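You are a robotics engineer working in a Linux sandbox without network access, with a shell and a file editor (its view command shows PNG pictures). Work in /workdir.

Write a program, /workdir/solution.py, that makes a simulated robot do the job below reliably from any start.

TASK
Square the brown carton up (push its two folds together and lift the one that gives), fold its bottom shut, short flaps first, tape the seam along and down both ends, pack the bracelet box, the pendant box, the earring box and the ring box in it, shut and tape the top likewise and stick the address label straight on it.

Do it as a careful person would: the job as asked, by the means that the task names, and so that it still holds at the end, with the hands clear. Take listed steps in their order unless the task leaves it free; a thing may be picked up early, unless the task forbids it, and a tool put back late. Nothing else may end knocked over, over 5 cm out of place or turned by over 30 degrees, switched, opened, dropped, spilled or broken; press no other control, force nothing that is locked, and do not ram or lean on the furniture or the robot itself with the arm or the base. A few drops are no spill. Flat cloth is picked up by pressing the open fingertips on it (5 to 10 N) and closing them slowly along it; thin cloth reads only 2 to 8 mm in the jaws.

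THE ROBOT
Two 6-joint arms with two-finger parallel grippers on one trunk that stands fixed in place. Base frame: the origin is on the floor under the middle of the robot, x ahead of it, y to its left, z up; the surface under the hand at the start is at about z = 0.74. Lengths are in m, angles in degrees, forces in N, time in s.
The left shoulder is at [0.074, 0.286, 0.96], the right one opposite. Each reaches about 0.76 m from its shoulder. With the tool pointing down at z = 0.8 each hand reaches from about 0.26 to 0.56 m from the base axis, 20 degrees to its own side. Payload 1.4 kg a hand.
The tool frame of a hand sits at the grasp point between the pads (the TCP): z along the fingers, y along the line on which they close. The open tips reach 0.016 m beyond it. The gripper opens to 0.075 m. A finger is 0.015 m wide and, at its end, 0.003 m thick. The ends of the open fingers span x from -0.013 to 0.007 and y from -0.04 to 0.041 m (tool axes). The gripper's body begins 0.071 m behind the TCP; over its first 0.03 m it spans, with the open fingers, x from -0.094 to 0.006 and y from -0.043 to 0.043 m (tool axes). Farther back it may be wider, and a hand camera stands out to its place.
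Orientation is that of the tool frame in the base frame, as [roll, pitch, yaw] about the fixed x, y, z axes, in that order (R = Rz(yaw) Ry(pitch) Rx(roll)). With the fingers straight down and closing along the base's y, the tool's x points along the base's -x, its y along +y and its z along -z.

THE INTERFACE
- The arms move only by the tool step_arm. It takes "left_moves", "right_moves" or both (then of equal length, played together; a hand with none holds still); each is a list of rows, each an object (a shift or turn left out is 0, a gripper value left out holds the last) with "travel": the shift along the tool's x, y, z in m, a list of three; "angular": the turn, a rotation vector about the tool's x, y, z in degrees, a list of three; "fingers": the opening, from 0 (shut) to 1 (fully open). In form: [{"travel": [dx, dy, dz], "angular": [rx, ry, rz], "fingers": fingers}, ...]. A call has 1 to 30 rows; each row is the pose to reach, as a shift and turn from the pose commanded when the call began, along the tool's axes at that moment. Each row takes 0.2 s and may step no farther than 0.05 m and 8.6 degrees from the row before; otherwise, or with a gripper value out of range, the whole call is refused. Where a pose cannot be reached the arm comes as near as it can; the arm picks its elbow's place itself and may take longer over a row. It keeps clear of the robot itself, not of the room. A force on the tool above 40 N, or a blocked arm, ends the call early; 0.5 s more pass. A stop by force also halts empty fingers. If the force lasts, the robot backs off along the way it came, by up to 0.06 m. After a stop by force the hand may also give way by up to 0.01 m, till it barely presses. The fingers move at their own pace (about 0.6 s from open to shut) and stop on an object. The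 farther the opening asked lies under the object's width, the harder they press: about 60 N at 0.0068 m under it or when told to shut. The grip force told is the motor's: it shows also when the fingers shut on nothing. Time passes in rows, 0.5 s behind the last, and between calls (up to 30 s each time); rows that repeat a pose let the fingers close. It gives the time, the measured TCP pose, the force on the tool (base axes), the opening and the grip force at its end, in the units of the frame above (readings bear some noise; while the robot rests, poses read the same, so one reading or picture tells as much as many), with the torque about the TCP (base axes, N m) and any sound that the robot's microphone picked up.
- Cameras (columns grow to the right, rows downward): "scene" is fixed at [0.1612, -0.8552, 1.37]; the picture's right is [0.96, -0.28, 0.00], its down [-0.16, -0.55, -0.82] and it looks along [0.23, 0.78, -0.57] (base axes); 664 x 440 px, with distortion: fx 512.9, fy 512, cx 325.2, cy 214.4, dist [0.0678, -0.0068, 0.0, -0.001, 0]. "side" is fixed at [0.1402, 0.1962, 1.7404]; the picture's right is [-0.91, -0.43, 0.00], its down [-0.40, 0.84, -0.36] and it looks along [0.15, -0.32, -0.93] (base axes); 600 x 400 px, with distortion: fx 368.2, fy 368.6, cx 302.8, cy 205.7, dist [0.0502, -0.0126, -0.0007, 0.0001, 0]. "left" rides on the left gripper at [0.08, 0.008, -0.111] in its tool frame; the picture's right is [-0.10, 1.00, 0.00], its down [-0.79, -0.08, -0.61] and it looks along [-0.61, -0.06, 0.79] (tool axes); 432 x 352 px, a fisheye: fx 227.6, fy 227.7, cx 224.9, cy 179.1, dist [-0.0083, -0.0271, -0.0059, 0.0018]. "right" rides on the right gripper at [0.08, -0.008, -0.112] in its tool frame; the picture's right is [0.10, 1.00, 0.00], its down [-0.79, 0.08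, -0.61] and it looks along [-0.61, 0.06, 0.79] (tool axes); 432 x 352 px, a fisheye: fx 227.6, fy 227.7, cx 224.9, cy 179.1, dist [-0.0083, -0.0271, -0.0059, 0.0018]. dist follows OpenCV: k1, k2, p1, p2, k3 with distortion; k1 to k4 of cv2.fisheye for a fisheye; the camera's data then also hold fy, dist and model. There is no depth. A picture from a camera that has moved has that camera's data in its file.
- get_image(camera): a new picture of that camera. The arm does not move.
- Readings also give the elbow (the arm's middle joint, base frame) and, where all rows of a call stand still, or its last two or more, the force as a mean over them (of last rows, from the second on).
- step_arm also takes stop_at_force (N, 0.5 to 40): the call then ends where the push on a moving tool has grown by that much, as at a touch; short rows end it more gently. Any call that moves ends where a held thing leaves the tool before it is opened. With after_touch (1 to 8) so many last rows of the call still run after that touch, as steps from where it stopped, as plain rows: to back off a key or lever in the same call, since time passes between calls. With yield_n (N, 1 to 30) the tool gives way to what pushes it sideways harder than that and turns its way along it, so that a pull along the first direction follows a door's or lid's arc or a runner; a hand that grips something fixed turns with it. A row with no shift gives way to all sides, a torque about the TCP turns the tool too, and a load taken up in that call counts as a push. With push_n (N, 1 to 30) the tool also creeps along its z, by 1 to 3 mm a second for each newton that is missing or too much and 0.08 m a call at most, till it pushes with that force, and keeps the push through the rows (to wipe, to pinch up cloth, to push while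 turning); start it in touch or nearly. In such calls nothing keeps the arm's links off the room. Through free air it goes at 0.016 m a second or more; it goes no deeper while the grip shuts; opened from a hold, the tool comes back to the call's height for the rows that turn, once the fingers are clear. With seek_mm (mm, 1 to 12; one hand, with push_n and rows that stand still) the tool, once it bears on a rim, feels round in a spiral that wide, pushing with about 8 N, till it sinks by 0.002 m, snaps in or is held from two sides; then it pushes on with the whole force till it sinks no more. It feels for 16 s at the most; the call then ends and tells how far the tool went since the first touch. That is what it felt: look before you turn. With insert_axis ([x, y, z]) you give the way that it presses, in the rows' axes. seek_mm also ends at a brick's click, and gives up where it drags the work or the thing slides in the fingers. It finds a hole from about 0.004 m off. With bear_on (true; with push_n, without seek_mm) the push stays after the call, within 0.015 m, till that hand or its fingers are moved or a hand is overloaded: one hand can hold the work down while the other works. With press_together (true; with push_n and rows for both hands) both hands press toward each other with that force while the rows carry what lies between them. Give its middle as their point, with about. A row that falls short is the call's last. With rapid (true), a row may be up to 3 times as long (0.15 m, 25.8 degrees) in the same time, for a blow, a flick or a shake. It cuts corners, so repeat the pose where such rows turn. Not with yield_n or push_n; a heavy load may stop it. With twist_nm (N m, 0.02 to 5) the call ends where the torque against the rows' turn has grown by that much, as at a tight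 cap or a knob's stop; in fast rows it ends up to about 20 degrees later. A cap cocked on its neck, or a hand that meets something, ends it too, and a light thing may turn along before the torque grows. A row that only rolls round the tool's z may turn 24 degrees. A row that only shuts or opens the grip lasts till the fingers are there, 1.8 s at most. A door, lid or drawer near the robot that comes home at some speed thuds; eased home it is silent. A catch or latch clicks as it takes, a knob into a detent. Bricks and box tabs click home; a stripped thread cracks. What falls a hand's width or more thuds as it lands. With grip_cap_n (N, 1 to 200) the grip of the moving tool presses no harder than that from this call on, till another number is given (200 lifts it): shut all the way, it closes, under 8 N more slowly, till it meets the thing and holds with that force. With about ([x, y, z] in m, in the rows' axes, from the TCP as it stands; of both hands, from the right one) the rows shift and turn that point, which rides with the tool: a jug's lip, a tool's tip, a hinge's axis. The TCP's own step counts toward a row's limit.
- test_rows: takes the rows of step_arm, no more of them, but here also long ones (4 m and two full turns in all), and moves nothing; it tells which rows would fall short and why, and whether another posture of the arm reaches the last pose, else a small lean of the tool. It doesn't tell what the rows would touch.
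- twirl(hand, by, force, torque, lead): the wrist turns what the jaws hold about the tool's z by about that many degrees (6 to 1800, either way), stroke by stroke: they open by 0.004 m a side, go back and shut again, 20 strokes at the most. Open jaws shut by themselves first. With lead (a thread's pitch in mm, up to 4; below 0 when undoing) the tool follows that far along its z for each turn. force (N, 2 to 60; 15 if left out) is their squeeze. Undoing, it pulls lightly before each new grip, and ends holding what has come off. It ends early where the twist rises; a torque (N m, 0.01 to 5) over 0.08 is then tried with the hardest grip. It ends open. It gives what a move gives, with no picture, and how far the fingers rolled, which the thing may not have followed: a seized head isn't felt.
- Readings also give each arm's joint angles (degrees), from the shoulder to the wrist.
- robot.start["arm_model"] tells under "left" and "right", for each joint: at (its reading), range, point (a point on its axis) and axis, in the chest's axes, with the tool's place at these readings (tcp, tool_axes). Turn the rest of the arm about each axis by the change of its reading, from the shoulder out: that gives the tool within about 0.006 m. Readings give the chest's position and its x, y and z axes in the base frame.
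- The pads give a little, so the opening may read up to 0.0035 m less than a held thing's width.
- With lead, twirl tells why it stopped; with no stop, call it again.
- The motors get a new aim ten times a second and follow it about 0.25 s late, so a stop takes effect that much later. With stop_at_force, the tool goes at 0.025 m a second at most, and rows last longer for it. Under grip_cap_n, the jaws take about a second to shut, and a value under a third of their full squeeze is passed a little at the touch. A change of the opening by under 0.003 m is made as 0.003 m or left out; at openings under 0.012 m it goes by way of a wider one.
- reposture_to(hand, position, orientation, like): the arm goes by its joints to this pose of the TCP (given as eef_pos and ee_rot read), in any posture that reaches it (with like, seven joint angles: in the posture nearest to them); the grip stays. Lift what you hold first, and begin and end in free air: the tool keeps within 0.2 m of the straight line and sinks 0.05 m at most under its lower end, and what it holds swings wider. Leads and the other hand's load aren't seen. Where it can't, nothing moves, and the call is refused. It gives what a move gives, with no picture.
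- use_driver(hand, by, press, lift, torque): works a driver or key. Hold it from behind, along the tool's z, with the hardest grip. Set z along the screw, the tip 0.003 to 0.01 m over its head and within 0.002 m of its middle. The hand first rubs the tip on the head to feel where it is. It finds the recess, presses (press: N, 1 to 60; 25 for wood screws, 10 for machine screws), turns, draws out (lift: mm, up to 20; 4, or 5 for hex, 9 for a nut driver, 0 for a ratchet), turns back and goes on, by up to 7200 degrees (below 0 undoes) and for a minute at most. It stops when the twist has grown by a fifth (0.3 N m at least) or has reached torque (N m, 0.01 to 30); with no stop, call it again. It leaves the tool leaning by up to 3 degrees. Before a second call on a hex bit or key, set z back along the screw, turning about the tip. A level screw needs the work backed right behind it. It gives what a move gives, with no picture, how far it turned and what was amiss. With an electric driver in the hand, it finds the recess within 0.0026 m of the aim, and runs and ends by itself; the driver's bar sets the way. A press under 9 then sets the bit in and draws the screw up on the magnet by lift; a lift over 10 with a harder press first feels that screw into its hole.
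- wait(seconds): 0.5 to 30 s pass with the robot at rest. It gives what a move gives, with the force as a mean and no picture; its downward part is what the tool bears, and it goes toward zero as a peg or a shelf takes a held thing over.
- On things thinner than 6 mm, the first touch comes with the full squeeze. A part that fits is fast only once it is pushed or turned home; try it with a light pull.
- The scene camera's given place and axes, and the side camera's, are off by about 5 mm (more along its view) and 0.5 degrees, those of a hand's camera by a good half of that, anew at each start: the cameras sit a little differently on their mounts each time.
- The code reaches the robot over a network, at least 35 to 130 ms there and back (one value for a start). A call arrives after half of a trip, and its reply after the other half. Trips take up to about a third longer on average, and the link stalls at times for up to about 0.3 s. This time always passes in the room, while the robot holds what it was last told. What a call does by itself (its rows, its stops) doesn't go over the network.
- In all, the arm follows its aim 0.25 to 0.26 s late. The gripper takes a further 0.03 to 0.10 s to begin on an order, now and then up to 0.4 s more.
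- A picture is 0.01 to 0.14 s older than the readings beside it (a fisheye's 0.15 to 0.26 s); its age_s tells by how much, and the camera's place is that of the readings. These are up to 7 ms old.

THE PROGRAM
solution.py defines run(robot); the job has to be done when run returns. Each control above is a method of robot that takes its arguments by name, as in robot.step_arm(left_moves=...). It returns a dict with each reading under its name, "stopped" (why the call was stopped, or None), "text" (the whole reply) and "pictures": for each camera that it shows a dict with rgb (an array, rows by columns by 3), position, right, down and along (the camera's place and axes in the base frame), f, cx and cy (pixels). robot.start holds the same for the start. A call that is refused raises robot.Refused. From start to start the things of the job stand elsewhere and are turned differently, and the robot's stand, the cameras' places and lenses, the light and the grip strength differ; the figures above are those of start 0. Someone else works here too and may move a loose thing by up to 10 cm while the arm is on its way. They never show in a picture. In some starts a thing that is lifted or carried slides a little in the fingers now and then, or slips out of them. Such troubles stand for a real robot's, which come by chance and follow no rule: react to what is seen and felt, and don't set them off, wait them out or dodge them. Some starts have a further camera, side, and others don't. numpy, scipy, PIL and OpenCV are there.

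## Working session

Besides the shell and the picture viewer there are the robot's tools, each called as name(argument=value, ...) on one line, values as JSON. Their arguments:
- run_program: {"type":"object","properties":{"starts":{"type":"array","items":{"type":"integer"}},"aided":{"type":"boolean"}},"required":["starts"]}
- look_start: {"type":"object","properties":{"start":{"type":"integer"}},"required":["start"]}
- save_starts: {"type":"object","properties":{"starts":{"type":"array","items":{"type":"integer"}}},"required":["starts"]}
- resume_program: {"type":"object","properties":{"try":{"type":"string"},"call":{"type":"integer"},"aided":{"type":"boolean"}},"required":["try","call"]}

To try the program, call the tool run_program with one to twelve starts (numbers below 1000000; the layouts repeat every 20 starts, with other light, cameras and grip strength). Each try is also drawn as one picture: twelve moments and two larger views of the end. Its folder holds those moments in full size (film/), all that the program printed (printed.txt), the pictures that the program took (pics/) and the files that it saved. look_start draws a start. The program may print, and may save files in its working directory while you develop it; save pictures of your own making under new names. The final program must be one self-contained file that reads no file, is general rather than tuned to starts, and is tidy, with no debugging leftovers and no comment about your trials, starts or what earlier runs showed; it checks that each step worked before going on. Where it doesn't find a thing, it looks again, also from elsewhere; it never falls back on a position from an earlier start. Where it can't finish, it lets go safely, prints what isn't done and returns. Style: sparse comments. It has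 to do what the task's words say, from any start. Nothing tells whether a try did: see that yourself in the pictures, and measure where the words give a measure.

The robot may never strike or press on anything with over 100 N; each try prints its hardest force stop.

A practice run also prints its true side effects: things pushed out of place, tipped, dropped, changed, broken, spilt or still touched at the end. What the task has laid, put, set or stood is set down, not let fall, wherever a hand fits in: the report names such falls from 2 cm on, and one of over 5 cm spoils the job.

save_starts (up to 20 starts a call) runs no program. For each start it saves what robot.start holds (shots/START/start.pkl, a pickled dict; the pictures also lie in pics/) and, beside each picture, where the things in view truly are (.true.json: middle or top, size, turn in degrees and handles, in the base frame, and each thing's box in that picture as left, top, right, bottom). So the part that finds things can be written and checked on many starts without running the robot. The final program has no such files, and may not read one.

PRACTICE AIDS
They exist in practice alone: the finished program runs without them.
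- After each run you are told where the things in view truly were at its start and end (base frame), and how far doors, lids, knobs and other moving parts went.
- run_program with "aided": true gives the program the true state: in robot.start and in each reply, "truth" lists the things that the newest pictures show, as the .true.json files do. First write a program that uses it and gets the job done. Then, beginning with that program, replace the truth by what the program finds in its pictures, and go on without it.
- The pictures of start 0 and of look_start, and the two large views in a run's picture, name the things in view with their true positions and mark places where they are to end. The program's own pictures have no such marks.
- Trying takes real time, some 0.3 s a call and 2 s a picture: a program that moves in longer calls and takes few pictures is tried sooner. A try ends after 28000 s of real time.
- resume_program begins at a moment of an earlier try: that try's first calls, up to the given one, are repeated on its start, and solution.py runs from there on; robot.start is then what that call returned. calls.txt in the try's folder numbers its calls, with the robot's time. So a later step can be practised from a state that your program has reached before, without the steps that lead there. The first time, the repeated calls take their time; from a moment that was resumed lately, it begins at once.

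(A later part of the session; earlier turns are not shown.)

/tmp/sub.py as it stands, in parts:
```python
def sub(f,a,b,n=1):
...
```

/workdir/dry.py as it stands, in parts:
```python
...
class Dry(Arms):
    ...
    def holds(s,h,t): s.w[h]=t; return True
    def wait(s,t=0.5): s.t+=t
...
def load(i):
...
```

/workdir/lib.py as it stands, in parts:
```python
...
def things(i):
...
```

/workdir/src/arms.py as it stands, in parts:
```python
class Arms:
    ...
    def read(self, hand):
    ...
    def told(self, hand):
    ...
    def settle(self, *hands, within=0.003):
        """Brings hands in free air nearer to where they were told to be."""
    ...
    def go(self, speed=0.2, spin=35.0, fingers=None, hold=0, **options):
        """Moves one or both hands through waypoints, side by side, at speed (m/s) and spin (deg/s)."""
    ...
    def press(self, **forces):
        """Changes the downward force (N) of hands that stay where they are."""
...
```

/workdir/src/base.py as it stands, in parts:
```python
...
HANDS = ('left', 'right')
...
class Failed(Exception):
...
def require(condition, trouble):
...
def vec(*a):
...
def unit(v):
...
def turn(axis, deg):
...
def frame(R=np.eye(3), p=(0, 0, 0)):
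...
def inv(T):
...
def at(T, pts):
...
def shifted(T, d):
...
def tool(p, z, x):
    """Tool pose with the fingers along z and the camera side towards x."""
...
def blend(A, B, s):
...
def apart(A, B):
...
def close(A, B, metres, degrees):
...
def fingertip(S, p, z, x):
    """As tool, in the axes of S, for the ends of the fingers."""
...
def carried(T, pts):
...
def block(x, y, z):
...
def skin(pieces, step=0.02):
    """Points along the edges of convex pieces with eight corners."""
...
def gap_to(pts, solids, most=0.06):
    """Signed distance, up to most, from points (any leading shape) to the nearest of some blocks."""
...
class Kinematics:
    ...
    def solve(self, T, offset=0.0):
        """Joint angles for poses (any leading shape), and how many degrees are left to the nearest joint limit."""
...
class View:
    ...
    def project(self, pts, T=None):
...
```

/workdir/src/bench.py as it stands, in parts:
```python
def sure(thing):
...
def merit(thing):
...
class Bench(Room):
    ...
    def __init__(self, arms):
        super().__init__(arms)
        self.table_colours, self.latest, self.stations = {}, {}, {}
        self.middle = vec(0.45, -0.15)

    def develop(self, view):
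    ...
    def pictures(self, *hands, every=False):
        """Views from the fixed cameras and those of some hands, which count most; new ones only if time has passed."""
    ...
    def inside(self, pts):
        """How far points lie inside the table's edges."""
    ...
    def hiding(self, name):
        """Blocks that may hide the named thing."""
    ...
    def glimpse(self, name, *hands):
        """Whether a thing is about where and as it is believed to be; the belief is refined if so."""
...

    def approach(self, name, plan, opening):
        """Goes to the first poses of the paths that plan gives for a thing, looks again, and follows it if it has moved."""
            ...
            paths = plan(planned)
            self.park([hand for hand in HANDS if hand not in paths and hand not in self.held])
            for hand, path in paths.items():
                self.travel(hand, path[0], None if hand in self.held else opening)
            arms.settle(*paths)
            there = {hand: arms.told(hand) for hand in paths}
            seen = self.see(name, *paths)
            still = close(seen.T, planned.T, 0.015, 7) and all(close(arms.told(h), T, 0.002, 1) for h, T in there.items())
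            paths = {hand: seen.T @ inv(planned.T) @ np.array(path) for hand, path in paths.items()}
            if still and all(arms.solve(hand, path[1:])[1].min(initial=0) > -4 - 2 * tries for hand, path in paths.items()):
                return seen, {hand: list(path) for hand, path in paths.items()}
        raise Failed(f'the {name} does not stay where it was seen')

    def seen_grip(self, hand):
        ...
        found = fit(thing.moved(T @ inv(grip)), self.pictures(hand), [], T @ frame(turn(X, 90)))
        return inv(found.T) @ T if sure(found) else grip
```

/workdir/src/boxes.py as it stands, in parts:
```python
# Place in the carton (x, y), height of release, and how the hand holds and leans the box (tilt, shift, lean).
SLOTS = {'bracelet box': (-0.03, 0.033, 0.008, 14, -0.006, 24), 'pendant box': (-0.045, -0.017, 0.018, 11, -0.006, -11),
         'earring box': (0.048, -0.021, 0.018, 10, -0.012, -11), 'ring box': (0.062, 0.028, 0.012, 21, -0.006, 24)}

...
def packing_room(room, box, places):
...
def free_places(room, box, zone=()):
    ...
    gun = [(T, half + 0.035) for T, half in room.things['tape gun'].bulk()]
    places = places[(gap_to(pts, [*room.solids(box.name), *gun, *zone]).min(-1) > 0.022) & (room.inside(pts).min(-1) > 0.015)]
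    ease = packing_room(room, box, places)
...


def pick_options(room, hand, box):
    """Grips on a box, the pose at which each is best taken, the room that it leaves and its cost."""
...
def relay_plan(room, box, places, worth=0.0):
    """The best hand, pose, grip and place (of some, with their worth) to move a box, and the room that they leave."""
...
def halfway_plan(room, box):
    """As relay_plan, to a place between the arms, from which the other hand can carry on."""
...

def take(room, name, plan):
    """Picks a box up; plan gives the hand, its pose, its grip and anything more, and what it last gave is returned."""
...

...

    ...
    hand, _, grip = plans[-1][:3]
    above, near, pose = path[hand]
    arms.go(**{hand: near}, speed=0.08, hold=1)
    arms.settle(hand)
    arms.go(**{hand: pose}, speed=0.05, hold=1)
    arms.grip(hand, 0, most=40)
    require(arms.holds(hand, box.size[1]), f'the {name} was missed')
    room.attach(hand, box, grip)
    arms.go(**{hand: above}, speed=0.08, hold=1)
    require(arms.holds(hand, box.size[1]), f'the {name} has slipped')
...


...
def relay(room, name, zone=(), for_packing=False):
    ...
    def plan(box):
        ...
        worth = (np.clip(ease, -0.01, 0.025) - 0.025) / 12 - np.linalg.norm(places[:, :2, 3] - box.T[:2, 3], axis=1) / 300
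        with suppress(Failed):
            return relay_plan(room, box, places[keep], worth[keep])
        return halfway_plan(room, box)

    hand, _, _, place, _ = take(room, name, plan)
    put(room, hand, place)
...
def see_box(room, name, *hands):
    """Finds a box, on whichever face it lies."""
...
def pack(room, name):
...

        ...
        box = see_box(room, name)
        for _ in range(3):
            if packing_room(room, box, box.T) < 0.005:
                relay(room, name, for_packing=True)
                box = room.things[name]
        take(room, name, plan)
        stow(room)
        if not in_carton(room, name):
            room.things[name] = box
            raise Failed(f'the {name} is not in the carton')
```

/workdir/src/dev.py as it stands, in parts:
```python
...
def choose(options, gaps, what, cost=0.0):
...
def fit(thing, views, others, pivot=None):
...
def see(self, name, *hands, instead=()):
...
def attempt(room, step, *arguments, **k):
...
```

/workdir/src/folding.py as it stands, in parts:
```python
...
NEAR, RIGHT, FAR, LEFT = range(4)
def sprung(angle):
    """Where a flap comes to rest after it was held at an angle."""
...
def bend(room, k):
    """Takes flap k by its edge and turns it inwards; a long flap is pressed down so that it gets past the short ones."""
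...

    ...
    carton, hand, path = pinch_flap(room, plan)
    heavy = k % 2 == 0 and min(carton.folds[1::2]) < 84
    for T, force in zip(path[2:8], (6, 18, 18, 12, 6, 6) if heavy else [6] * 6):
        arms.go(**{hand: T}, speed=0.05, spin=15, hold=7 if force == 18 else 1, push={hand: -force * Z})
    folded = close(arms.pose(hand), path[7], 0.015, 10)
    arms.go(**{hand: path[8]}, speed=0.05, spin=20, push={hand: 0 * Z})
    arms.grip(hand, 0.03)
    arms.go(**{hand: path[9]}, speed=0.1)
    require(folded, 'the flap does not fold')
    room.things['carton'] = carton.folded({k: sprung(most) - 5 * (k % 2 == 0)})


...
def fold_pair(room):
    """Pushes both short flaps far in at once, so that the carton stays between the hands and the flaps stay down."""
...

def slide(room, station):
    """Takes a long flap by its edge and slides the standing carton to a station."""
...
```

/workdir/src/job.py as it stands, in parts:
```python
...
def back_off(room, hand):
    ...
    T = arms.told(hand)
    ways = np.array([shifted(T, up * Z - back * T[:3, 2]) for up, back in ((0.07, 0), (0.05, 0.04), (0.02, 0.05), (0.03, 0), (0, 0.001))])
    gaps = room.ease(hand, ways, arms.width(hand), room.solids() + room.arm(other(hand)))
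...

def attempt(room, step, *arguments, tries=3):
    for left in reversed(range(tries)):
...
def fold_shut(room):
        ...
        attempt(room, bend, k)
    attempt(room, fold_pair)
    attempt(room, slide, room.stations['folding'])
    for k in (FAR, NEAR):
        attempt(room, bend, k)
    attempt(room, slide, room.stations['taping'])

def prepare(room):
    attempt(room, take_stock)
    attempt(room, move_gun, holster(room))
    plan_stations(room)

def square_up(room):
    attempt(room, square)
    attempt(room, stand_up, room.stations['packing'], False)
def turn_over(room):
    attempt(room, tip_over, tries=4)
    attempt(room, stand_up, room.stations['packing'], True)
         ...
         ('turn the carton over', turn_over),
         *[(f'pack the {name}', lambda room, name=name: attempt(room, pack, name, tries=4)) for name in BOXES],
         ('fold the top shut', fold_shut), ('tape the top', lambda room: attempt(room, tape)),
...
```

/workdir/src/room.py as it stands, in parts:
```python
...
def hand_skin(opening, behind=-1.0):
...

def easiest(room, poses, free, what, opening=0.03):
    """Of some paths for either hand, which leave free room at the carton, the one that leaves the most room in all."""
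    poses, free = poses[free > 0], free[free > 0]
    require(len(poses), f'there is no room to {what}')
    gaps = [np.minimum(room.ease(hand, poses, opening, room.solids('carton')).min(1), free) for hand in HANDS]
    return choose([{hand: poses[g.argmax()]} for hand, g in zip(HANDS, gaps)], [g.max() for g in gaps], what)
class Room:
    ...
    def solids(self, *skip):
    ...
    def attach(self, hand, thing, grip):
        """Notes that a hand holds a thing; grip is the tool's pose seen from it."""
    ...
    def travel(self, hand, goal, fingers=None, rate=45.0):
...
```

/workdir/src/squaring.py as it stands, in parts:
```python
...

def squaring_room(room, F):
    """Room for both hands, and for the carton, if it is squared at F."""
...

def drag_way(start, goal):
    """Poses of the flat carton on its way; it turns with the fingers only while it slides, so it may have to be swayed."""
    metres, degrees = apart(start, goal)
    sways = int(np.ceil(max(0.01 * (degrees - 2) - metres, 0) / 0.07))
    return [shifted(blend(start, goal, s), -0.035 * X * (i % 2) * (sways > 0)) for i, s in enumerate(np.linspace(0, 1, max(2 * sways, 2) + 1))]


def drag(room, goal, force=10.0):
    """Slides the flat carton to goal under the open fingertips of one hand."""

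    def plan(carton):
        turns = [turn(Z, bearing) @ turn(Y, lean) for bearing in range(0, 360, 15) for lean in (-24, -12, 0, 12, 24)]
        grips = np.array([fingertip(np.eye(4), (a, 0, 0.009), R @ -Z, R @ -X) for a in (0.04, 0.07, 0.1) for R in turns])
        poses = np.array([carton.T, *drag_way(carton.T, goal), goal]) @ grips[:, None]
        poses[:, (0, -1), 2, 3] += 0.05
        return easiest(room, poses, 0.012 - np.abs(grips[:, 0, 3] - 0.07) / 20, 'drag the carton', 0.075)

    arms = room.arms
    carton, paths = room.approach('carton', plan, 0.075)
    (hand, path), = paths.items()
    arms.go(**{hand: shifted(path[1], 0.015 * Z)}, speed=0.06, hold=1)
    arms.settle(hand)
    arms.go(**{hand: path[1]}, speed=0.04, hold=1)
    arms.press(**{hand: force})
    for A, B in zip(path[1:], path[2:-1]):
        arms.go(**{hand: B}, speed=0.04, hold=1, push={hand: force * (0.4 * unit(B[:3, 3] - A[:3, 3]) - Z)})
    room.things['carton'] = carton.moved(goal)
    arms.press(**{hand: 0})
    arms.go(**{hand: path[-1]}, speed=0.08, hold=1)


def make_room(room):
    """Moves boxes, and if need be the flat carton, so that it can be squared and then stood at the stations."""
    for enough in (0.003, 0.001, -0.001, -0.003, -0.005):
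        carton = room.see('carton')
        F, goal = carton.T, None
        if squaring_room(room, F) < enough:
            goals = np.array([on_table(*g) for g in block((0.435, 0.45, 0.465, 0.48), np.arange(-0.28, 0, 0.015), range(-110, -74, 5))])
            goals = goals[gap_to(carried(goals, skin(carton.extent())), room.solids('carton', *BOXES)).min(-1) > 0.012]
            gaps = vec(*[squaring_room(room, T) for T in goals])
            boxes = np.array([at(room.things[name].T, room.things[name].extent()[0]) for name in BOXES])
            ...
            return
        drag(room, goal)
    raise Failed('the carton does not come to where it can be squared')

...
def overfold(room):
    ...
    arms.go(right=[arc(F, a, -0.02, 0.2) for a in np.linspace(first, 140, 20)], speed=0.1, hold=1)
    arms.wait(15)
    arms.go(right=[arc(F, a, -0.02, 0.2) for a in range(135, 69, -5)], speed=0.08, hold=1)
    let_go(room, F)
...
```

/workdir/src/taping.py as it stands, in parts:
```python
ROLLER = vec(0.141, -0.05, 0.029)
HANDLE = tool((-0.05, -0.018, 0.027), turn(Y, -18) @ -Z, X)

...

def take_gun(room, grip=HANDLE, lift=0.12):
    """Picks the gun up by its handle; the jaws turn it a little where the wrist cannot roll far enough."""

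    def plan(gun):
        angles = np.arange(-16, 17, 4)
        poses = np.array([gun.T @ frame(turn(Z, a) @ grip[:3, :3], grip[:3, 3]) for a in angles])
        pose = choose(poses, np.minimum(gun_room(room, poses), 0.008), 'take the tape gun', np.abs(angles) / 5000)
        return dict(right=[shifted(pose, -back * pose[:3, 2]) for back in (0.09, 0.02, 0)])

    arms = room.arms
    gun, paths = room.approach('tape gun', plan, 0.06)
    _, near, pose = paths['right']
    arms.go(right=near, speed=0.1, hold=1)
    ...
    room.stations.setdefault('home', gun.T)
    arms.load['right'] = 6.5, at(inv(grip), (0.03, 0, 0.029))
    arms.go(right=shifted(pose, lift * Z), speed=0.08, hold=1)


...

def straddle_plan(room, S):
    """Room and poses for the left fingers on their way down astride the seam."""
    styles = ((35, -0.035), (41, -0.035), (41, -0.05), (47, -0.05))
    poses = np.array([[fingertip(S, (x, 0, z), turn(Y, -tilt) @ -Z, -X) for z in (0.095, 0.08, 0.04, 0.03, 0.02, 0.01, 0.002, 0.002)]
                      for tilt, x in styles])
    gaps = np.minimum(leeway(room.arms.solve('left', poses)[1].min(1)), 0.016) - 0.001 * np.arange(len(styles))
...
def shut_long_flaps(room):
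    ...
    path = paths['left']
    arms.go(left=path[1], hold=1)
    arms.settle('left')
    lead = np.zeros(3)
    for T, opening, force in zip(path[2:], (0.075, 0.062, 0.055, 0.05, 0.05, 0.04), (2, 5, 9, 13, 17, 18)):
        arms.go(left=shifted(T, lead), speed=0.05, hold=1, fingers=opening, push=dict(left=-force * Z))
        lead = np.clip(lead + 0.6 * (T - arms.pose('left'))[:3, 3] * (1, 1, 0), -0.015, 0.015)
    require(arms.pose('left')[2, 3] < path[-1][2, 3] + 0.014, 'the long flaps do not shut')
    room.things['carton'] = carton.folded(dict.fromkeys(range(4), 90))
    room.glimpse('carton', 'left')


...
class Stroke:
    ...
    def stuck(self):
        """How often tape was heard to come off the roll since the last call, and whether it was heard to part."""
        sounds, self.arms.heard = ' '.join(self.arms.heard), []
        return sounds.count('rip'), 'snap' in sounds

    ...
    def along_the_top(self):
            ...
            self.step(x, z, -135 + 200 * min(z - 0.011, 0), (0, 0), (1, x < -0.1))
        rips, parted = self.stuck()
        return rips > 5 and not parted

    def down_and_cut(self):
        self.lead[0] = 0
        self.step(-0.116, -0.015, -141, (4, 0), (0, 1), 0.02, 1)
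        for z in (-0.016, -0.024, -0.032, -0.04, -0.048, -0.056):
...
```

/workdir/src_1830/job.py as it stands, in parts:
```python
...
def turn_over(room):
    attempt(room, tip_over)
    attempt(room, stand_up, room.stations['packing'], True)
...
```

```bash
cd /workdir; cp -r src src_1950; cat /tmp/sub.py; for s in 23 31 32; do awk '$1>950' runs/080_start$s/log.txt | grep -A22 "== bend 2" | grep " bend [lr]" | head -6 | sed 's/.*lag/lag/; s/ F.*w/ w/; s/K.*//' | tr '\n' ' '; echo; done
cat > /tmp/e1.py <<'E'
exec(open('/tmp/sub.py').read())
# bench
sub('bench','''        self.table_colours, self.latest, self.stations = {}, {}, {}
''','''        self.table_colours, self.latest, self.stations = {}, {}, {}
        self.misses = dict.fromkeys(BOXES, 0)
''')
sub('bench','''    def approach(self, name, plan, opening):''','''    def go_to(self, poses, opening):
        self.park([hand for hand in HANDS if hand not in poses and hand not in self.held])
        for hand, T in poses.items():
            self.travel(hand, T, None if hand in self.held else opening)
        self.arms.settle(*poses)

    def approach(self, name, plan, opening):''')
sub('bench','''            self.park([hand for hand in HANDS if hand not in paths and hand not in self.held])
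            for hand, path in paths.items():
                self.travel(hand, path[0], None if hand in self.held else opening)
            arms.settle(*paths)
            there = {hand: arms.told(hand) for hand in paths}
            seen = self.see(name, *paths)
            still = close(seen.T, planned.T, 0.015, 7) and all(close(arms.told(h), T, 0.002, 1) for h, T in there.items())
            paths = {hand: seen.T @ inv(planned.T) @ np.array(path) for hand, path in paths.items()}
            if still and all(arms.solve(hand, path[1:])[1].min(initial=0) > -4 - 2 * tries for hand, path in paths.items()):
                return''','''            self.go_to({hand: path[0] for hand, path in paths.items()}, opening)
            there = {hand: arms.told(hand) for hand in paths}
            seen = self.see(name, *paths)
            paths = {hand: seen.T @ inv(planned.T) @ np.array(path) for hand, path in paths.items()}
            slack = min(arms.solve(hand, path[1:])[1].min(initial=0) for hand, path in paths.items())
            if close(seen.T, planned.T, 0.015, 7) and slack > -4 - 2 * tries:
                if not all(close(arms.told(hand), T, 0.002, 1) for hand, T in there.items()):
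                    self.go_to(there, opening)
                return''')
sub('bench','''        return inv(found.T) @ T if sure(found) else grip''','''        return inv(found.T) @ T if sure(found) and close(found.T, T @ inv(grip), 0.025, 11) else grip''')
# room
sub('room','''def easiest(room, poses, free, what, opening=0.03):
    """Of some paths for either hand, which leave free room at the carton, the one that leaves the most room in all."""''','''def easiest(room, poses, free, what, opening=0.03, name='carton'):
    """Of some paths for either hand, which leave free room at the named thing, the one that leaves the most room in all."""''')
sub('room',"opening, room.solids('carton')).min(1), free)","opening, room.solids(name)).min(1), free)")
# drag moves to boxes, for any thing
s=open('src/squaring.py').read()
i,j=s.index('def drag_way'),s.index('def make_room')
open('src/squaring.py','w').write(s[:i]+s[j:])
sub('squaring','        drag(room, goal)\n',"        drag(room, 'carton', goal, block((0.04, 0.07, 0.1), (0,), (0.009,)), 0.075, 10)\n")
sub('boxes','''def take(room, name, plan):''','''def drag_way(start, goal):
    """Poses of a thing on its way; it turns with the fingers only while it slides, so it may have to be swayed."""
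    metres, degrees = apart(start, goal)
    sways = int(np.ceil(max(0.01 * (degrees - 2) - metres, 0) / 0.07))
    shares = np.linspace(0, 1, max(2 * sways, 2) + 1)
    return [shifted(blend(start, goal, s), -0.035 * X * (i % 2) * (sways > 0)) for i, s in enumerate(shares)]


def drag(room, name, goal, spots, opening, force):
    """Slides a thing to goal under the fingertips of one hand, which press on it at one of some spots."""

    def plan(thing):
        turns = [turn(Z, bearing) @ turn(Y, lean) for bearing in range(0, 360, 15) for lean in (-24, -12, 0, 12, 24)]
        grips = np.array([fingertip(np.eye(4), spot, R @ -Z, R @ -X) for spot in spots for R in turns])
        poses = np.array([thing.T, *drag_way(thing.T, goal), goal]) @ grips[:, None]
        poses[:, (0, -1), 2, 3] += 0.05
        aside = np.linalg.norm((grips[:, :3, 3] - spots.mean(0))[:, :2], axis=1)
        return easiest(room, poses, 0.012 - aside / 20, f'drag the {name}', opening, name)

    arms = room.arms
    thing, paths = room.approach(name, plan, opening)
    (hand, path), = paths.items()
    arms.go(**{hand: shifted(path[1], 0.015 * Z)}, speed=0.06, hold=1)
    arms.settle(hand)
    arms.go(**{hand: path[1]}, speed=0.04, hold=1)
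    arms.press(**{hand: force})
    for A, B in zip(path[1:], path[2:-1]):
        arms.go(**{hand: B}, speed=0.04, hold=1, push={hand: force * (0.4 * unit(B[:3, 3] - A[:3, 3]) - Z)})
    room.things[name] = thing.moved(goal)
    arms.press(**{hand: 0})
    arms.go(**{hand: path[-1]}, speed=0.08, hold=1)


def pick_room(room, box):
    return max((gaps - cost).max() for *_, gaps, cost in (pick_options(room, hand, box) for hand in HANDS))


def free_up(room, name):
    """Slides a box into the open, if the jaws could hardly get round it where it lies."""
    for _ in range(2):
        box = room.things[name]
        now = pick_room(room, box)
        if now > 0.001 + 0.004 * room.misses[name]:
            return
        ways = np.array([[shifted(box.T, d * turn(Z, a) @ X) for d in (0, 0.02, 0.04)] for a in range(0, 360, 30)])
        pts = carried(ways, skin(box.extent(), 0.01))
        gaps = gap_to(pts, room.solids(name)).min(-1)
        goals = ways[(gaps[:, 1:].min(1) > np.minimum(gaps[:, 0], 0.008)) & (room.inside(pts[:, -1]).min(-1) > 0.005), -1]
        gains = [pick_room(room, box.moved(goal)) - now for goal in goals]
        if max(gains, default=0) < 0.003:
            return
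        drag(room, name, goals[np.argmax(gains)], block((-0.008, 0.008), (-0.005, 0.005), box.size[2:]), 0.02, 8)
        see_box(room, name)


def take(room, name, plan):''')
sub('boxes','''    above, near, pose = path[hand]
    arms.go(**{hand: near}, speed=0.08, hold=1)
    arms.settle(hand)
''','''    above, near, pose = path[hand]
    room.misses[name] += 1
    arms.go(**{hand: near}, speed=0.08, hold=1)
    arms.settle(hand)
    require(arms.pose(hand)[2, 3] < near[2, 3] + 0.008, f'the hand does not get down to the {name}')
''')
sub('boxes','''    room.attach(hand, box, grip)
    arms.go(**{hand: above}''','''    room.misses[name] = 0
    room.attach(hand, box, grip)
    arms.go(**{hand: above}''')
sub('boxes','''        with suppress(Failed):
            return relay_plan(room, box, places[keep], worth[keep])
        return halfway_plan(room, box)

''','''        options = []
        with suppress(Failed):
            options.append(relay_plan(room, box, places[keep], worth[keep]))
        if not options or options[0][-1] < 0.003 and abs(box.T[1, 3]) > 0.11:
            with suppress(Failed):
                options.append(halfway_plan(room, box))
        return choose(options, [option[-1] for option in options], f'move the {name}', 0.003 * np.arange(len(options)))

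    free_up(room, name)
''')
sub('boxes','''    places = places[(gap_to(pts, [*room.solids(box.name), *gun, *zone]).min(-1) > 0.022) & (room.inside(pts).min(-1) > 0.015)]''',
'''    zone = [(T, half - 0.009) for T, half in zone]
    places = places[(gap_to(pts, [*room.solids(box.name), *gun, *zone]).min(-1) > 0.022) & (room.inside(pts).min(-1) > 0.015)]''')
sub('boxes',"if packing_room(room, box, box.T) < 0.005:","if packing_room(room, box, box.T) < 0.005 + 0.003 * room.misses[name]:")
sub('boxes',"(-0.045, -0.017, 0.018, 11, -0.006, -11)","(-0.045, -0.021, 0.015, 13, -0.008, -19)")
sub('boxes',"(0.048, -0.021, 0.018, 10, -0.012, -11)","(0.048, -0.025, 0.016, 13, -0.012, -20)")
# folding
sub('folding','''    heavy = k % 2 == 0 and min(carton.folds[1::2]) < 84
    for T, force in zip(path[2:8], (6, 18, 18, 12, 6, 6) if heavy else [6] * 6):
        arms.go(**{hand: T}, speed=0.05, spin=15, hold=7 if force == 18 else 1, push={hand: -force * Z})
    folded = close(arms.pose(hand), path[7], 0.015, 10)
    arms.go(**{hand: path[8]}, speed=0.05, spin=20, push={hand: 0 * Z})
    arms.grip(hand, 0.03)
    arms.go(**{hand: path[9]}, speed=0.1)
    require(folded, 'the flap does not fold')
    room.things['carton'] = carton.folded({k: sprung(most) - 5 * (k % 2 == 0)})
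''','''    heavy = k % 2 == 0 and carton.folds[k] < 15 and min(carton.folds[1::2]) < 84
    for T, force in zip(path[2:8], (6, 18, 18, 12, 6, 6) if heavy else [6] * 6):
        arms.go(**{hand: T}, speed=0.05, spin=15, hold=7 if force == 18 else 1, push={hand: -force * Z})
        if arms.pose(hand)[2, 3] > T[2, 3] + 0.02:
            break
    folded = close(arms.pose(hand), path[7], 0.015, 10)
    arms.go(**{hand: path[8 if folded else 1]}, speed=0.05, spin=20, push={hand: 0 * Z})
    arms.grip(hand, 0.03)
    arms.go(**{hand: path[9 if folded else 0]}, speed=0.1, hold=1)
    require(folded, 'the flap does not fold')
    room.things['carton'] = carton.folded({k: sprung(most) - 5 * (k % 2 == 0)})
    if k == NEAR:
        room.glimpse('carton', hand)
''')
sub('folding','''    arms.wait(15)
    folded = all(arms.pose(h)[2, 3] < p[7][2, 3] for h, p in paths.items())''','''    arms.wait(15 if empty else 10)
    folded = all(at(inv(carton.mouth) @ arms.pose(h), 0.016 * Z)[2] < -0.012 for h in HANDS)''')
sub('folding','''def slide(room, station):''','''def fold_far_flap(room):
    """Folds the short flaps in, twice over where boxes keep them from going deep, and then the far one over them."""
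    carton = room.things['carton']
    for _ in range((carton.folds[FAR] < 15) * (1 + (carton.height == LOW))):
        fold_pair(room)
    slide(room, room.stations['folding'])
    bend(room, FAR)


def slide(room, station):''')
# job
sub('job','''    attempt(room, fold_pair)
    attempt(room, slide, room.stations['folding'])
    for k in (FAR, NEAR):
        attempt(room, bend, k)
''','''    attempt(room, fold_far_flap)
    attempt(room, bend, NEAR)
    for k in (FAR, NEAR):
        if room.things['carton'].folds[k] < 34:
            with suppress(Failed):
                attempt(room, bend, k, tries=1)
''')
sub('job','def attempt(room, step, *arguments, tries=3):','def attempt(room, step, *arguments, tries=5):')
sub('job','attempt(room, square)','attempt(room, square, tries=7)')
sub('job','attempt(room, tip_over, tries=4)','attempt(room, tip_over)')
sub('job','attempt(room, pack, name, tries=4)','attempt(room, pack, name)')
sub('job','((0.07, 0), (0.05, 0.04),','((0.11, 0), (0.07, 0), (0.05, 0.04),')
sub('job','''    attempt(room, move_gun, holster(room))
''','''    room.stations['holster'] = holster(room)
    attempt(room, move_gun, room.stations['holster'])
''')
# taping
sub('taping','''HANDLE = tool(''','''HUB = vec(0.033, 0.0075, 0.055)
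HANDLE = tool(''')
sub('taping','''def take_gun(room, grip=HANDLE, lift=0.12):
    """Picks the gun up by its handle; the jaws turn it a little where the wrist cannot roll far enough."""

    def plan(gun):
        angles = np.arange(-16, 17, 4)
        poses = np.array([gun.T @ frame(turn(Z, a) @ grip[:3, :3], grip[:3, 3]) for a in angles])
        pose = choose(poses, np.minimum(gun_room(room, poses), 0.008), 'take the tape gun', np.abs(angles) / 5000)
        return dict(right=[shifted(pose, -back * pose[:3, 2]) for back in (0.09, 0.02, 0)])

    arms = room.arms
    gun, paths = room.approach('tape gun', plan, 0.06)
''','''def handle_options(room, T, grip):
    """Poses for a grip on the gun at T, with their room and cost; the jaws turn it where the wrist cannot roll far enough."""
    angles = np.arange(-16, 17, 4)
    poses = np.array([T @ frame(turn(Z, a) @ grip[:3, :3], grip[:3, 3]) for a in angles])
    return poses, np.minimum(gun_room(room, poses), 0.008), np.abs(angles) / 5000


def take_gun(room, grip):
    def plan(gun):
        poses, gaps, cost = handle_options(room, gun.T, grip)
        pose = choose(poses, gaps, 'take the tape gun', cost)
        return dict(right=[shifted(pose, -back * pose[:3, 2]) for back in (0.09, 0.02, 0)])

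    arms = room.arms
    gun, paths = room.approach('tape gun', plan, 0.06)
''')
sub('taping','''    arms.load['right'] = 6.5, at(inv(grip), (0.03, 0, 0.029))
    arms.go(right=shifted(pose, lift * Z), speed=0.08, hold=1)
''','''

def lift_gun(room, height):
    arms = room.arms
    arms.load['right'] = 6.5, at(inv(room.held['right'][1]), (0.03, 0, 0.029))
    arms.go(right=shifted(arms.told('right'), height * Z), speed=0.08, hold=1)


def gun_slide(room):
    """How far (mm) the gun lies along and across the jaws and droops (deg) in them, by its hub's rim in the hand's picture."""
    view, ring = room.pictures('right')[-1], np.array([turn(Z, a) @ X for a in range(100, 261, 4)])

    def rim(p, radius=0.038):
        gun = frame(turn(Y, p[2]), (p[0] / 1000, p[1] / 1000, 0)) @ inv(HANDLE)
        return view.project(at(gun, HUB + radius * ring), room.arms.mount['right'])

    p = np.zeros(3)
    for reach in (30, 15, 6, 4):
        px, normals = rim(p), rim(p, 0.039) - rim(p)
        normals /= np.linalg.norm(normals, axis=1, keepdims=True)
        found, strength = find_edges(tint(view, 'tape gun'), px, normals, reach)
        miss = lambda p: np.r_[((rim(p) - found) * normals).sum(1) * (strength > 0.18), p / 20]
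        p = least_squares(miss, p, loss='soft_l1').x
    return p * ((strength > 0.18).mean() > 0.6)
''')
sub('taping','''    for _ in range(3):
        gun = room.things['tape gun']
        if close(gun.T, goal, 0.02, 8):
            return
        grips = np.array([tool(HANDLE[:3, 3], turn(Y, -tilt) @ -Z, -X) for tilt in range(-10, 21, 5)])
        gaps = np.minimum(gun_room(room, gun.T @ grips), gun_room(room, goal @ grips))
        free = gap_to(carried(grips, hand_skin(0.06, 0.02)), gun.moved(np.eye(4)).bulk()).min(-1)
        take_gun(room, choose(grips, np.minimum(gaps, free), 'move the tape gun'), 0.018)
        room.stations['tape gun'] = goal
        return_gun(room)
        room.see('tape gun', 'right')
    raise Failed('the tape gun does not come to its place')
''','''    gun = room.see('tape gun')
    grips = np.array([HANDLE] + [tool(HANDLE[:3, 3], turn(Y, -tilt) @ -Z, -X) for tilt in range(-10, 21, 5)])
    free = gap_to(carried(grips, hand_skin(0.06, 0.02)), gun.moved(np.eye(4)).bulk()).min(-1)
    for _ in range(3):
        if close(gun.T, goal, 0.02, 8):
            return
        taking = [(gaps - cost).max() for _, gaps, cost in (handle_options(room, gun.T, grip) for grip in grips)]
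        take_gun(room, choose(grips, np.min([taking, gun_room(room, goal @ grips), free], axis=0), 'move the tape gun'))
        lift_gun(room, 0.018)
        room.stations['tape gun'] = goal
        return_gun(room)
        gun = room.see('tape gun', 'right')
    require(close(gun.T, goal, 0.02, 8), 'the tape gun does not come to its place')
''')
sub('taping','''def straddle_plan(room, S):
    """Room and poses for the left fingers on their way down astride the seam."""
    styles = ((35, -0.035), (41, -0.035), (41, -0.05), (47, -0.05))
    poses = np.array([[fingertip(S, (x, 0, z), turn(Y, -tilt) @ -Z, -X) for z in (0.095, 0.08, 0.04, 0.03, 0.02, 0.01, 0.002, 0.002)]
                      for tilt, x in styles])''','''def straddle_plan(room, S):
    """Room and poses for the left fingers on their way down astride the seam."""
    styles, heights = ((35, -0.035), (41, -0.035), (41, -0.05), (47, -0.05)), (0.095, 0.08, 0.04, 0.03, 0.02, 0.01, 0.002, 0.002)
    poses = np.array([[fingertip(S, (x, 0, z), turn(Y, -tilt) @ -Z, -X) for z in heights] for tilt, x in styles])''')
sub('taping','''    arms.go(left=path[1], hold=1)
    arms.settle('left')
    lead = np.zeros(3)
''','''    near, far = np.sin(np.radians(carton.folds[::2]))
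    lead = carton.T[:3, 1] * np.clip(FLAP * (near - far) / 2, -0.006, 0.006)
    arms.go(left=shifted(path[1], lead), hold=1)
    arms.settle('left')
''')
sub('taping','''    require(arms.pose('left')[2, 3] < path[-1][2, 3] + 0.014, 'the long flaps do not shut')
    room.things['carton'] = carton.folded(dict.fromkeys(range(4), 90))
    room.glimpse('carton', 'left')
''','''    short = arms.pose('left')[2, 3] - path[-1][2, 3]
    shut = fit(carton.folded(dict.fromkeys(range(4), 90)), room.pictures('left'), room.hiding('carton'))
    require(short < (0.014 if merit(shut) > 1.2 else 0.005), 'the long flaps do not shut')
    room.things['carton'] = carton.folded(dict.fromkeys((NEAR, FAR), sprung(90)))
    return shut if sure(shut) else carton.folded(dict.fromkeys(range(4), 90))
''')
sub('taping','''        sounds, self.arms.heard = ' '.join(self.arms.heard), []
''','''        sounds, self.arms.heard = ' '.join(self.arms.heard), []
''')
sub('taping','''        rips, parted = self.stuck()
        for tilt in (-135, -128, -120, -113):
            if not parted:
                self.step(-0.118, -0.056, tilt, (8, 0), (0, 1), 0.02)
                parted = self.stuck()[1]
''','''        rips = self.stuck()[0]
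        for tilt in (-135, -128, -120, -113):
            self.step(-0.118, -0.056, tilt, (8, 0), (0, 1), 0.02)
            if self.stuck()[1]:
                break
''')
sub('taping','''    arms = room.arms
    take_gun(room)
    room.travel('right', gun_pose(room.things['carton'].mouth, 0.16, -0.03, -68) @ HANDLE, rate=25)
    shut_long_flaps(room)
    require(arms.holds('right', 0.022), 'the tape gun has slipped')
    arms.tip['right'] = at(inv(HANDLE), ROLLER)
    stroke = Stroke(arms, room.things['carton'].mouth, HANDLE)
    stroke.up_the_wall()
''','''    arms = room.arms
    if handle_options(room, room.see('tape gun').T, HANDLE)[1].max() < -0.003:
        move_gun(room, room.stations['holster'])
    take_gun(room, HANDLE)
    level = gun_slide(room)[2]
    lift_gun(room, 0.12)
    room.travel('right', gun_pose(room.things['carton'].mouth, 0.16, -0.03, -68) @ HANDLE, rate=25)
    along, _, droop = gun_slide(room) - (0, 0, level)
    require(abs(droop) < 9 and abs(along) < 20, 'the tape gun has slid in the fingers')
    grip = HANDLE @ inv(frame(turn(Y, droop), along / 1000 * X))
    room.attach('right', room.held['right'][0], grip)
    shut = shut_long_flaps(room)
    require(arms.holds('right', 0.022), 'the tape gun has slipped')
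    arms.tip['right'] = at(inv(grip), ROLLER)
    stroke = Stroke(arms, shut.mouth, grip)
    stroke.up_the_wall()
    room.things['carton'] = shut
''')
E
python3 /tmp/e1.py; grep -n "take_gun\|drag(" src/*.py | grep -v "^src/dev"; cat dall.sh; ls *.py
```

```text
def sub(f,a,b,n=1):
    f='/workdir/'+(f if '.' in f else f'src/{f}.py'); s=open(f).read(); assert a in s,(f,a); open(f,'w').write(s.replace(a,b) if n==0 else s.replace(a,b,n))
lag(-6,-0,-4) 5.7d w-96 up(-0,90) sk88 b[90,90,90,90] t[6,80,0,77] lag(-5,-2,-4) 6.4d w-96 up(-0,90) sk90 b[90,90,90,90] t[17,80,0,78] lag(-0,-5,1) 10.1d w-98 up(-0,90) sk90 b[90,90,90,90] t[22,82,0,80] lag(-2,-5,-1) 6.7d w-100 up(-0,90) sk90 b[90,90,90,90] t[47,87,0,86] lag(-4,-3,-1) 2.2d w-99 up(0,90) sk90 b[90,90,90,90] t[64,88,0,88] lag(-3,-2,-0) 1.2d w-99 up(-0,90) sk90 b[90,90,90,90] t[79,89,0,89] 
lag(-0,-0,0) 3.2d w-94 up(-0,90) sk89 b[90,-,-,90] t[9,80,-0,77] lag(-3,-2,-1) 7.0d w-94 up(-0,90) sk90 b[90,-,-,90] t[18,80,-0,79] lag(-1,-3,6) 10.6d w-95 up(-1,89) sk90 b[90,-,-,90] t[22,82,-0,81] lag(-6,-3,2) 6.4d w-97 up(-0,90) sk90 b[90,-,-,90] t[47,87,-0,86] lag(-4,-2,-0) 1.8d w-96 up(-0,90) sk90 b[90,-,-,90] t[64,88,-0,88] lag(-2,-1,-2) 0.4d w-95 up(0,90) sk90 b[90,-,-,90] t[79,89,-0,89] 
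lag(4,2,4) 2.7d w-96 up(0,90) sk89 b[-,90,90,90] t[9,80,-1,74] lag(10,3,4) 3.6d w-94 up(0,90) sk90 b[-,90,90,90] t[15,80,-1,76] lag(17,8,9) 5.3d w-91 up(-0,90) sk90 b[-,90,90,90] t[17,81,-1,77] lag(22,10,20) 6.0d w-88 up(0,90) sk91 b[-,90,90,90] t[19,82,-1,78] lag(21,9,31) 6.6d w-85 up(0,90) sk91 b[-,90,90,90] t[21,83,-1,79] lag(23,3,42) 6.4d w-84 up(-0,90) sk91 b[-,90,90,90] t[24,84,-1,80] 
src/boxes.py:102:def drag(room, name, goal, spots, opening, force):
src/boxes.py:145:        drag(room, name, goals[np.argmax(gains)], block((-0.008, 0.008), (-0.005, 0.005), box.size[2:]), 0.02, 8)
src/squaring.py:55:        drag(room, 'carton', goal, block((0.04, 0.07, 0.1), (0,), (0.009,)), 0.075, 10)
src/taping.py:31:def take_gun(room, grip):
src/taping.py:96:        take_gun(room, choose(grips, np.min([taking, gun_room(room, goal @ grips), free], axis=0), 'move the tape gun'))
src/taping.py:222:    take_gun(room, HANDLE)
#!/bin/bash
# dall.sh layouts... : dry run on two cores
cd /workdir; rm -f /tmp/fail_*.png; a=(); b=(); k=0
for i in "$@"; do if ((k%2)); then b+=($i); else a+=($i); fi; ((k++)); done
python3 dry.py ${a[@]} > /tmp/d1.txt 2>&1 & python3 dry.py ${b[@]} > /tmp/d2.txt 2>&1; wait
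cat /tmp/d1.txt /tmp/d2.txt | sed 's/\[ /[/g; s/  */ /g' | sort -n
an1.py
cal1.py
cal2.py
col.py
dry.py
lib.py
maps.py
off.py
plan_cal.py
show.py
solution.py
t.py
t2.py
```

```bash
cd /workdir; cat PARTS; wc -l src/*.py; cat dry.py; cat dall.sh; cat mk.sh
```

```text
base arms vision things seeing room bench survey boxes squaring turning folding taping labelling job
   194 src/arms.py
   264 src/base.py
   144 src/bench.py
   282 src/boxes.py
   227 src/dev.py
   144 src/folding.py
   126 src/job.py
    77 src/labelling.py
   142 src/room.py
   157 src/seeing.py
   124 src/squaring.py
    61 src/survey.py
   244 src/taping.py
   133 src/things.py
   103 src/turning.py
   146 src/vision.py
    10 src/x.py
    10 src/x_batch.py
  2588 total
import pickle, sys, time, builtins, traceback, faulthandler, os
os.environ['OMP_NUM_THREADS']=os.environ['OPENBLAS_NUM_THREADS']='1'
faulthandler.dump_traceback_later(560, exit=True)
for _p in open('/workdir/PARTS').read().split(): exec(compile(open(f'/workdir/src/{_p}.py').read(),f'/workdir/src/{_p}.py','exec'))
np.set_printoptions(precision=3,suppress=True,linewidth=200)
LAY=pickle.load(open('/workdir/layouts.pkl','rb'))
def start(i): return pickle.load(open(f'/workdir/shots/{i}/start.pkl','rb'))
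def true_things(i):
    import glob,json
    T={}
    for f in glob.glob(f'/workdir/shots/{i}/pics/*.true.json'):
        for t in json.load(open(f))['things']: T[t['name']]=t
    return T
LOG=[]; V='-v' in sys.argv
def where():
    f=sys._getframe(2); names=[]
    while f:
        n=f.f_code.co_name
        if f.f_code.co_filename[13:-3] in ('boxes','squaring','turning','folding','taping','labelling','job') and n[0]!='<' and n not in('attempt','run'): names.append(n)
        f=f.f_back
    return names[0] if names else '?'
class Dry(Arms):
    def __init__(s,r):
        s.w=dict.fromkeys(HANDS,0.075); s.t=0; s.q=None; super().__init__(r); s.q=dict(s.aim)
    def joints(s,h): return s.q[h] if s.q else Arms.joints(s,h)
    def width(s,h): return s.w[h]
    def holds(s,h,t): s.w[h]=t; return True
    def wait(s,t=0.5): s.t+=t
    def resync(s,h): pass
    def play(s,paths,fingers=None,push=None,**o):
        n=max(map(len,paths.values())); s.t+=0.2*n+0.6
        if fingers: s.w.update(fingers)
        for i in range(0,n):
            for h,p in paths.items(): s.aim[h]=s.q[h]=p[min(i,len(p)-1)]
            if i%3==0 or i==n-1:
                for h in paths:
                    own=[t.name for t in ROOM.things.values() if t.name=='carton']
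                    g=ROOM.gaps(h,s.q[h][None],s.w[h],ROOM.arm(other(h)),behind=0.03)[0]
                    if g<{'fold_pair':-0.008,'stick':-0.026}.get(where(),-0.004): LOG.append(f'!{where()}:{h[0]}{g*1e3:.0f}')
_choose=choose
def require(c,t):
    if not c: raise Failed(t+'@'+where())
def choose(o,g,what,c=0.0):
    m=np.max(g) if len(g) else -1
    if V or m<0.001: LOG.append(f'[{what} {m*1e3:.0f}]')
    return _choose(o,g,what,c)
seed=0
def _see(s,n,*h,instead=()):
    t=s.things[n]
    if seed and n!='label': d=RNG.normal(0,1,3)*(0.002,0.002,0.8); s.things[n]=t.moved(on_table(*(vec(*t.T[:2,3],yaw_of(t.T))+d)))
    return s.things[n]
Bench.see=_see
Bench.glimpse=lambda s,n,*h: True
Bench.seen_grip=lambda s,h: s.held[h][1]
Bench.pictures=lambda s,*h,every=False: []
in_carton=lambda r,n: True
Stroke.stuck=lambda s:(9,False)
_tint_at=tint_at; tint_at=lambda v,n,p: 1.0 if p.ndim==2 else TABLEMAP
def fit(t,*a): t.colour=1; return t
for _n in ('relay','drag','move_gun'):
    def _w(f):
        def g(room,*a,**k):
            r=f(room,*a,**k); n=a[0] if f.__name__=='relay' else 'carton' if f.__name__=='drag' else 'tape gun'
            (LOG if V or not seed else []).append(f"{n[:3]}>{room.things[n].T[0,3]*100:.0f},{room.things[n].T[1,3]*100:.0f},{yaw_of(room.things[n].T):.0f}"); return r
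        return g
    globals()[_n]=_w(globals()[_n])
def load(i):
    global ROOM,TABLEMAP,RNG,seed
    seed,i=divmod(i,100); RNG=np.random.default_rng(seed*100+i)
    class R0: start=globals()['start'](i); Refused=KeyError
    ROOM=room=Bench(Dry(R0)); L=LAY[i]; TABLEMAP=np.zeros(GRID.shape[:2]); t=L['table']; TABLEMAP[:t.shape[0],:t.shape[1]]=t; T=true_things(i)
    if seed:
        for h in HANDS: room.arms.offset[h]=RNG.normal(0,1,6)*(0.2,0.5,0.3,3,1.5,2)
    room.arms.swing(**room.parking)
    room.things={'carton':Lying(L['carton'],2),'tape gun':Gun('tape gun',L['tape gun']),'label':Label(L['label'],FEEDER),'feeder':Feeder('feeder',L['label'])}
    for n,z in BOXES.items():
        t=T.get(n); room.things[n]=Box(n,on_table(*t['centre'][:2],t['yaw']+90*(t['size'][1]>t['size'][0])) if t else L[n],z)
    room.map_table([]); return room
def top(room,zone=(),dots=(),text='',S=420):
    im=np.full((int(0.7*S),int(1.15*S),3),60,np.uint8)
    px=lambda p:np.round(np.stack([(0.48-p[...,1])*S,(0.78-p[...,0])*S],-1)).astype(np.int32)
    for p in GRID[room.inside(GRID)>0]: cv2.circle(im,tuple(px(p).tolist()),3,(170,170,170),-1)
    for T,h in zone: cv2.polylines(im,[cv2.convexHull(px(at(inv(T),cuboid(2*h))))],True,(0,200,255),1)
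    col={'carton':(60,110,170),'tape gun':(0,0,220),'feeder':(30,30,30),'label':(255,255,255),'bracelet box':(40,130,0),'pendant box':(160,40,20),'earring box':(220,240,250),'ring box':(60,20,130)}
    for n in col:
        if n in room.things:
            for e in room.things[n].extent(): cv2.fillConvexPoly(im,cv2.convexHull(px(at(room.things[n].T,e))),col[n])
    for p in dots: cv2.circle(im,tuple(px(p).tolist()),1,(255,0,255),-1)
    for y in (0.3,-0.3):
        cv2.circle(im,tuple(px(vec(0.06,y)).tolist()),int(0.475*S),(0,255,0),1)
    cv2.putText(im,text,(5,20),0,0.6,(255,255,255),2); return im
_fp=free_places; LAST=None
def free_places(room,box,zone=()):
    p,e=_fp(room,box,zone); global LAST; LAST=(box,zone,p,e); return p,e
def shot(room,i):
    box,zone,p,e=LAST or (room.things['carton'],(),np.zeros((0,4,4)),np.zeros(0))
    im=top(room,zone,p[:,:3,3],f'{i} {box.name}',S=440)
    for q in p[e>0.008]: cv2.circle(im,(int((0.48-q[1,3])*440),int((0.78-q[0,3])*440)),3,(0,255,0),-1)
    cv2.imwrite(f'/tmp/fail_{i:02d}.png',im)
if __name__=='__main__':
  for i in [int(a) for a in sys.argv[1:] if a.isdigit()]:
    LOG.clear(); room=load(i); LAST=None; t0=time.time(); F=room.things['carton'].T
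    print=lambda *a: LOG.append('<'+' '.join(map(str,a))+'>')
    try:
        take_stock=lambda r:None
        for name,step in STEPS: step(room)
    except Failed as e: LOG.append('FAILED '+name); shot(room,i)
    except Exception: LOG.append(traceback.format_exc()[-700:])
    out=[]
    for l in LOG:
        if l[0]=='!' and out and out[-1].split(':')[0]==l.split(':')[0]: out[-1]=max(out[-1],l,key=lambda s:int(s.split('-')[-1]))
        elif l not in out[-6:]: out.append(l)
    builtins.print(i,F[:2,3].round(2),f'sim {room.arms.t:.0f}s cpu {time.time()-t0:.0f}s',*out,flush=True)
#!/bin/bash
# dall.sh layouts... : dry run on two cores
cd /workdir; rm -f /tmp/fail_*.png; a=(); b=(); k=0
for i in "$@"; do if ((k%2)); then b+=($i); else a+=($i); fi; ((k++)); done
python3 dry.py ${a[@]} > /tmp/d1.txt 2>&1 & python3 dry.py ${b[@]} > /tmp/d2.txt 2>&1; wait
cat /tmp/d1.txt /tmp/d2.txt | sed 's/\[ /[/g; s/  */ /g' | sort -n
#!/bin/bash
# mk.sh part... : concatenates src parts into solution.py
cd /workdir; : > solution.py
for p in "$@"; do cat src/$p.py >> solution.py; echo >> solution.py; done
python3 -m py_compile solution.py
```

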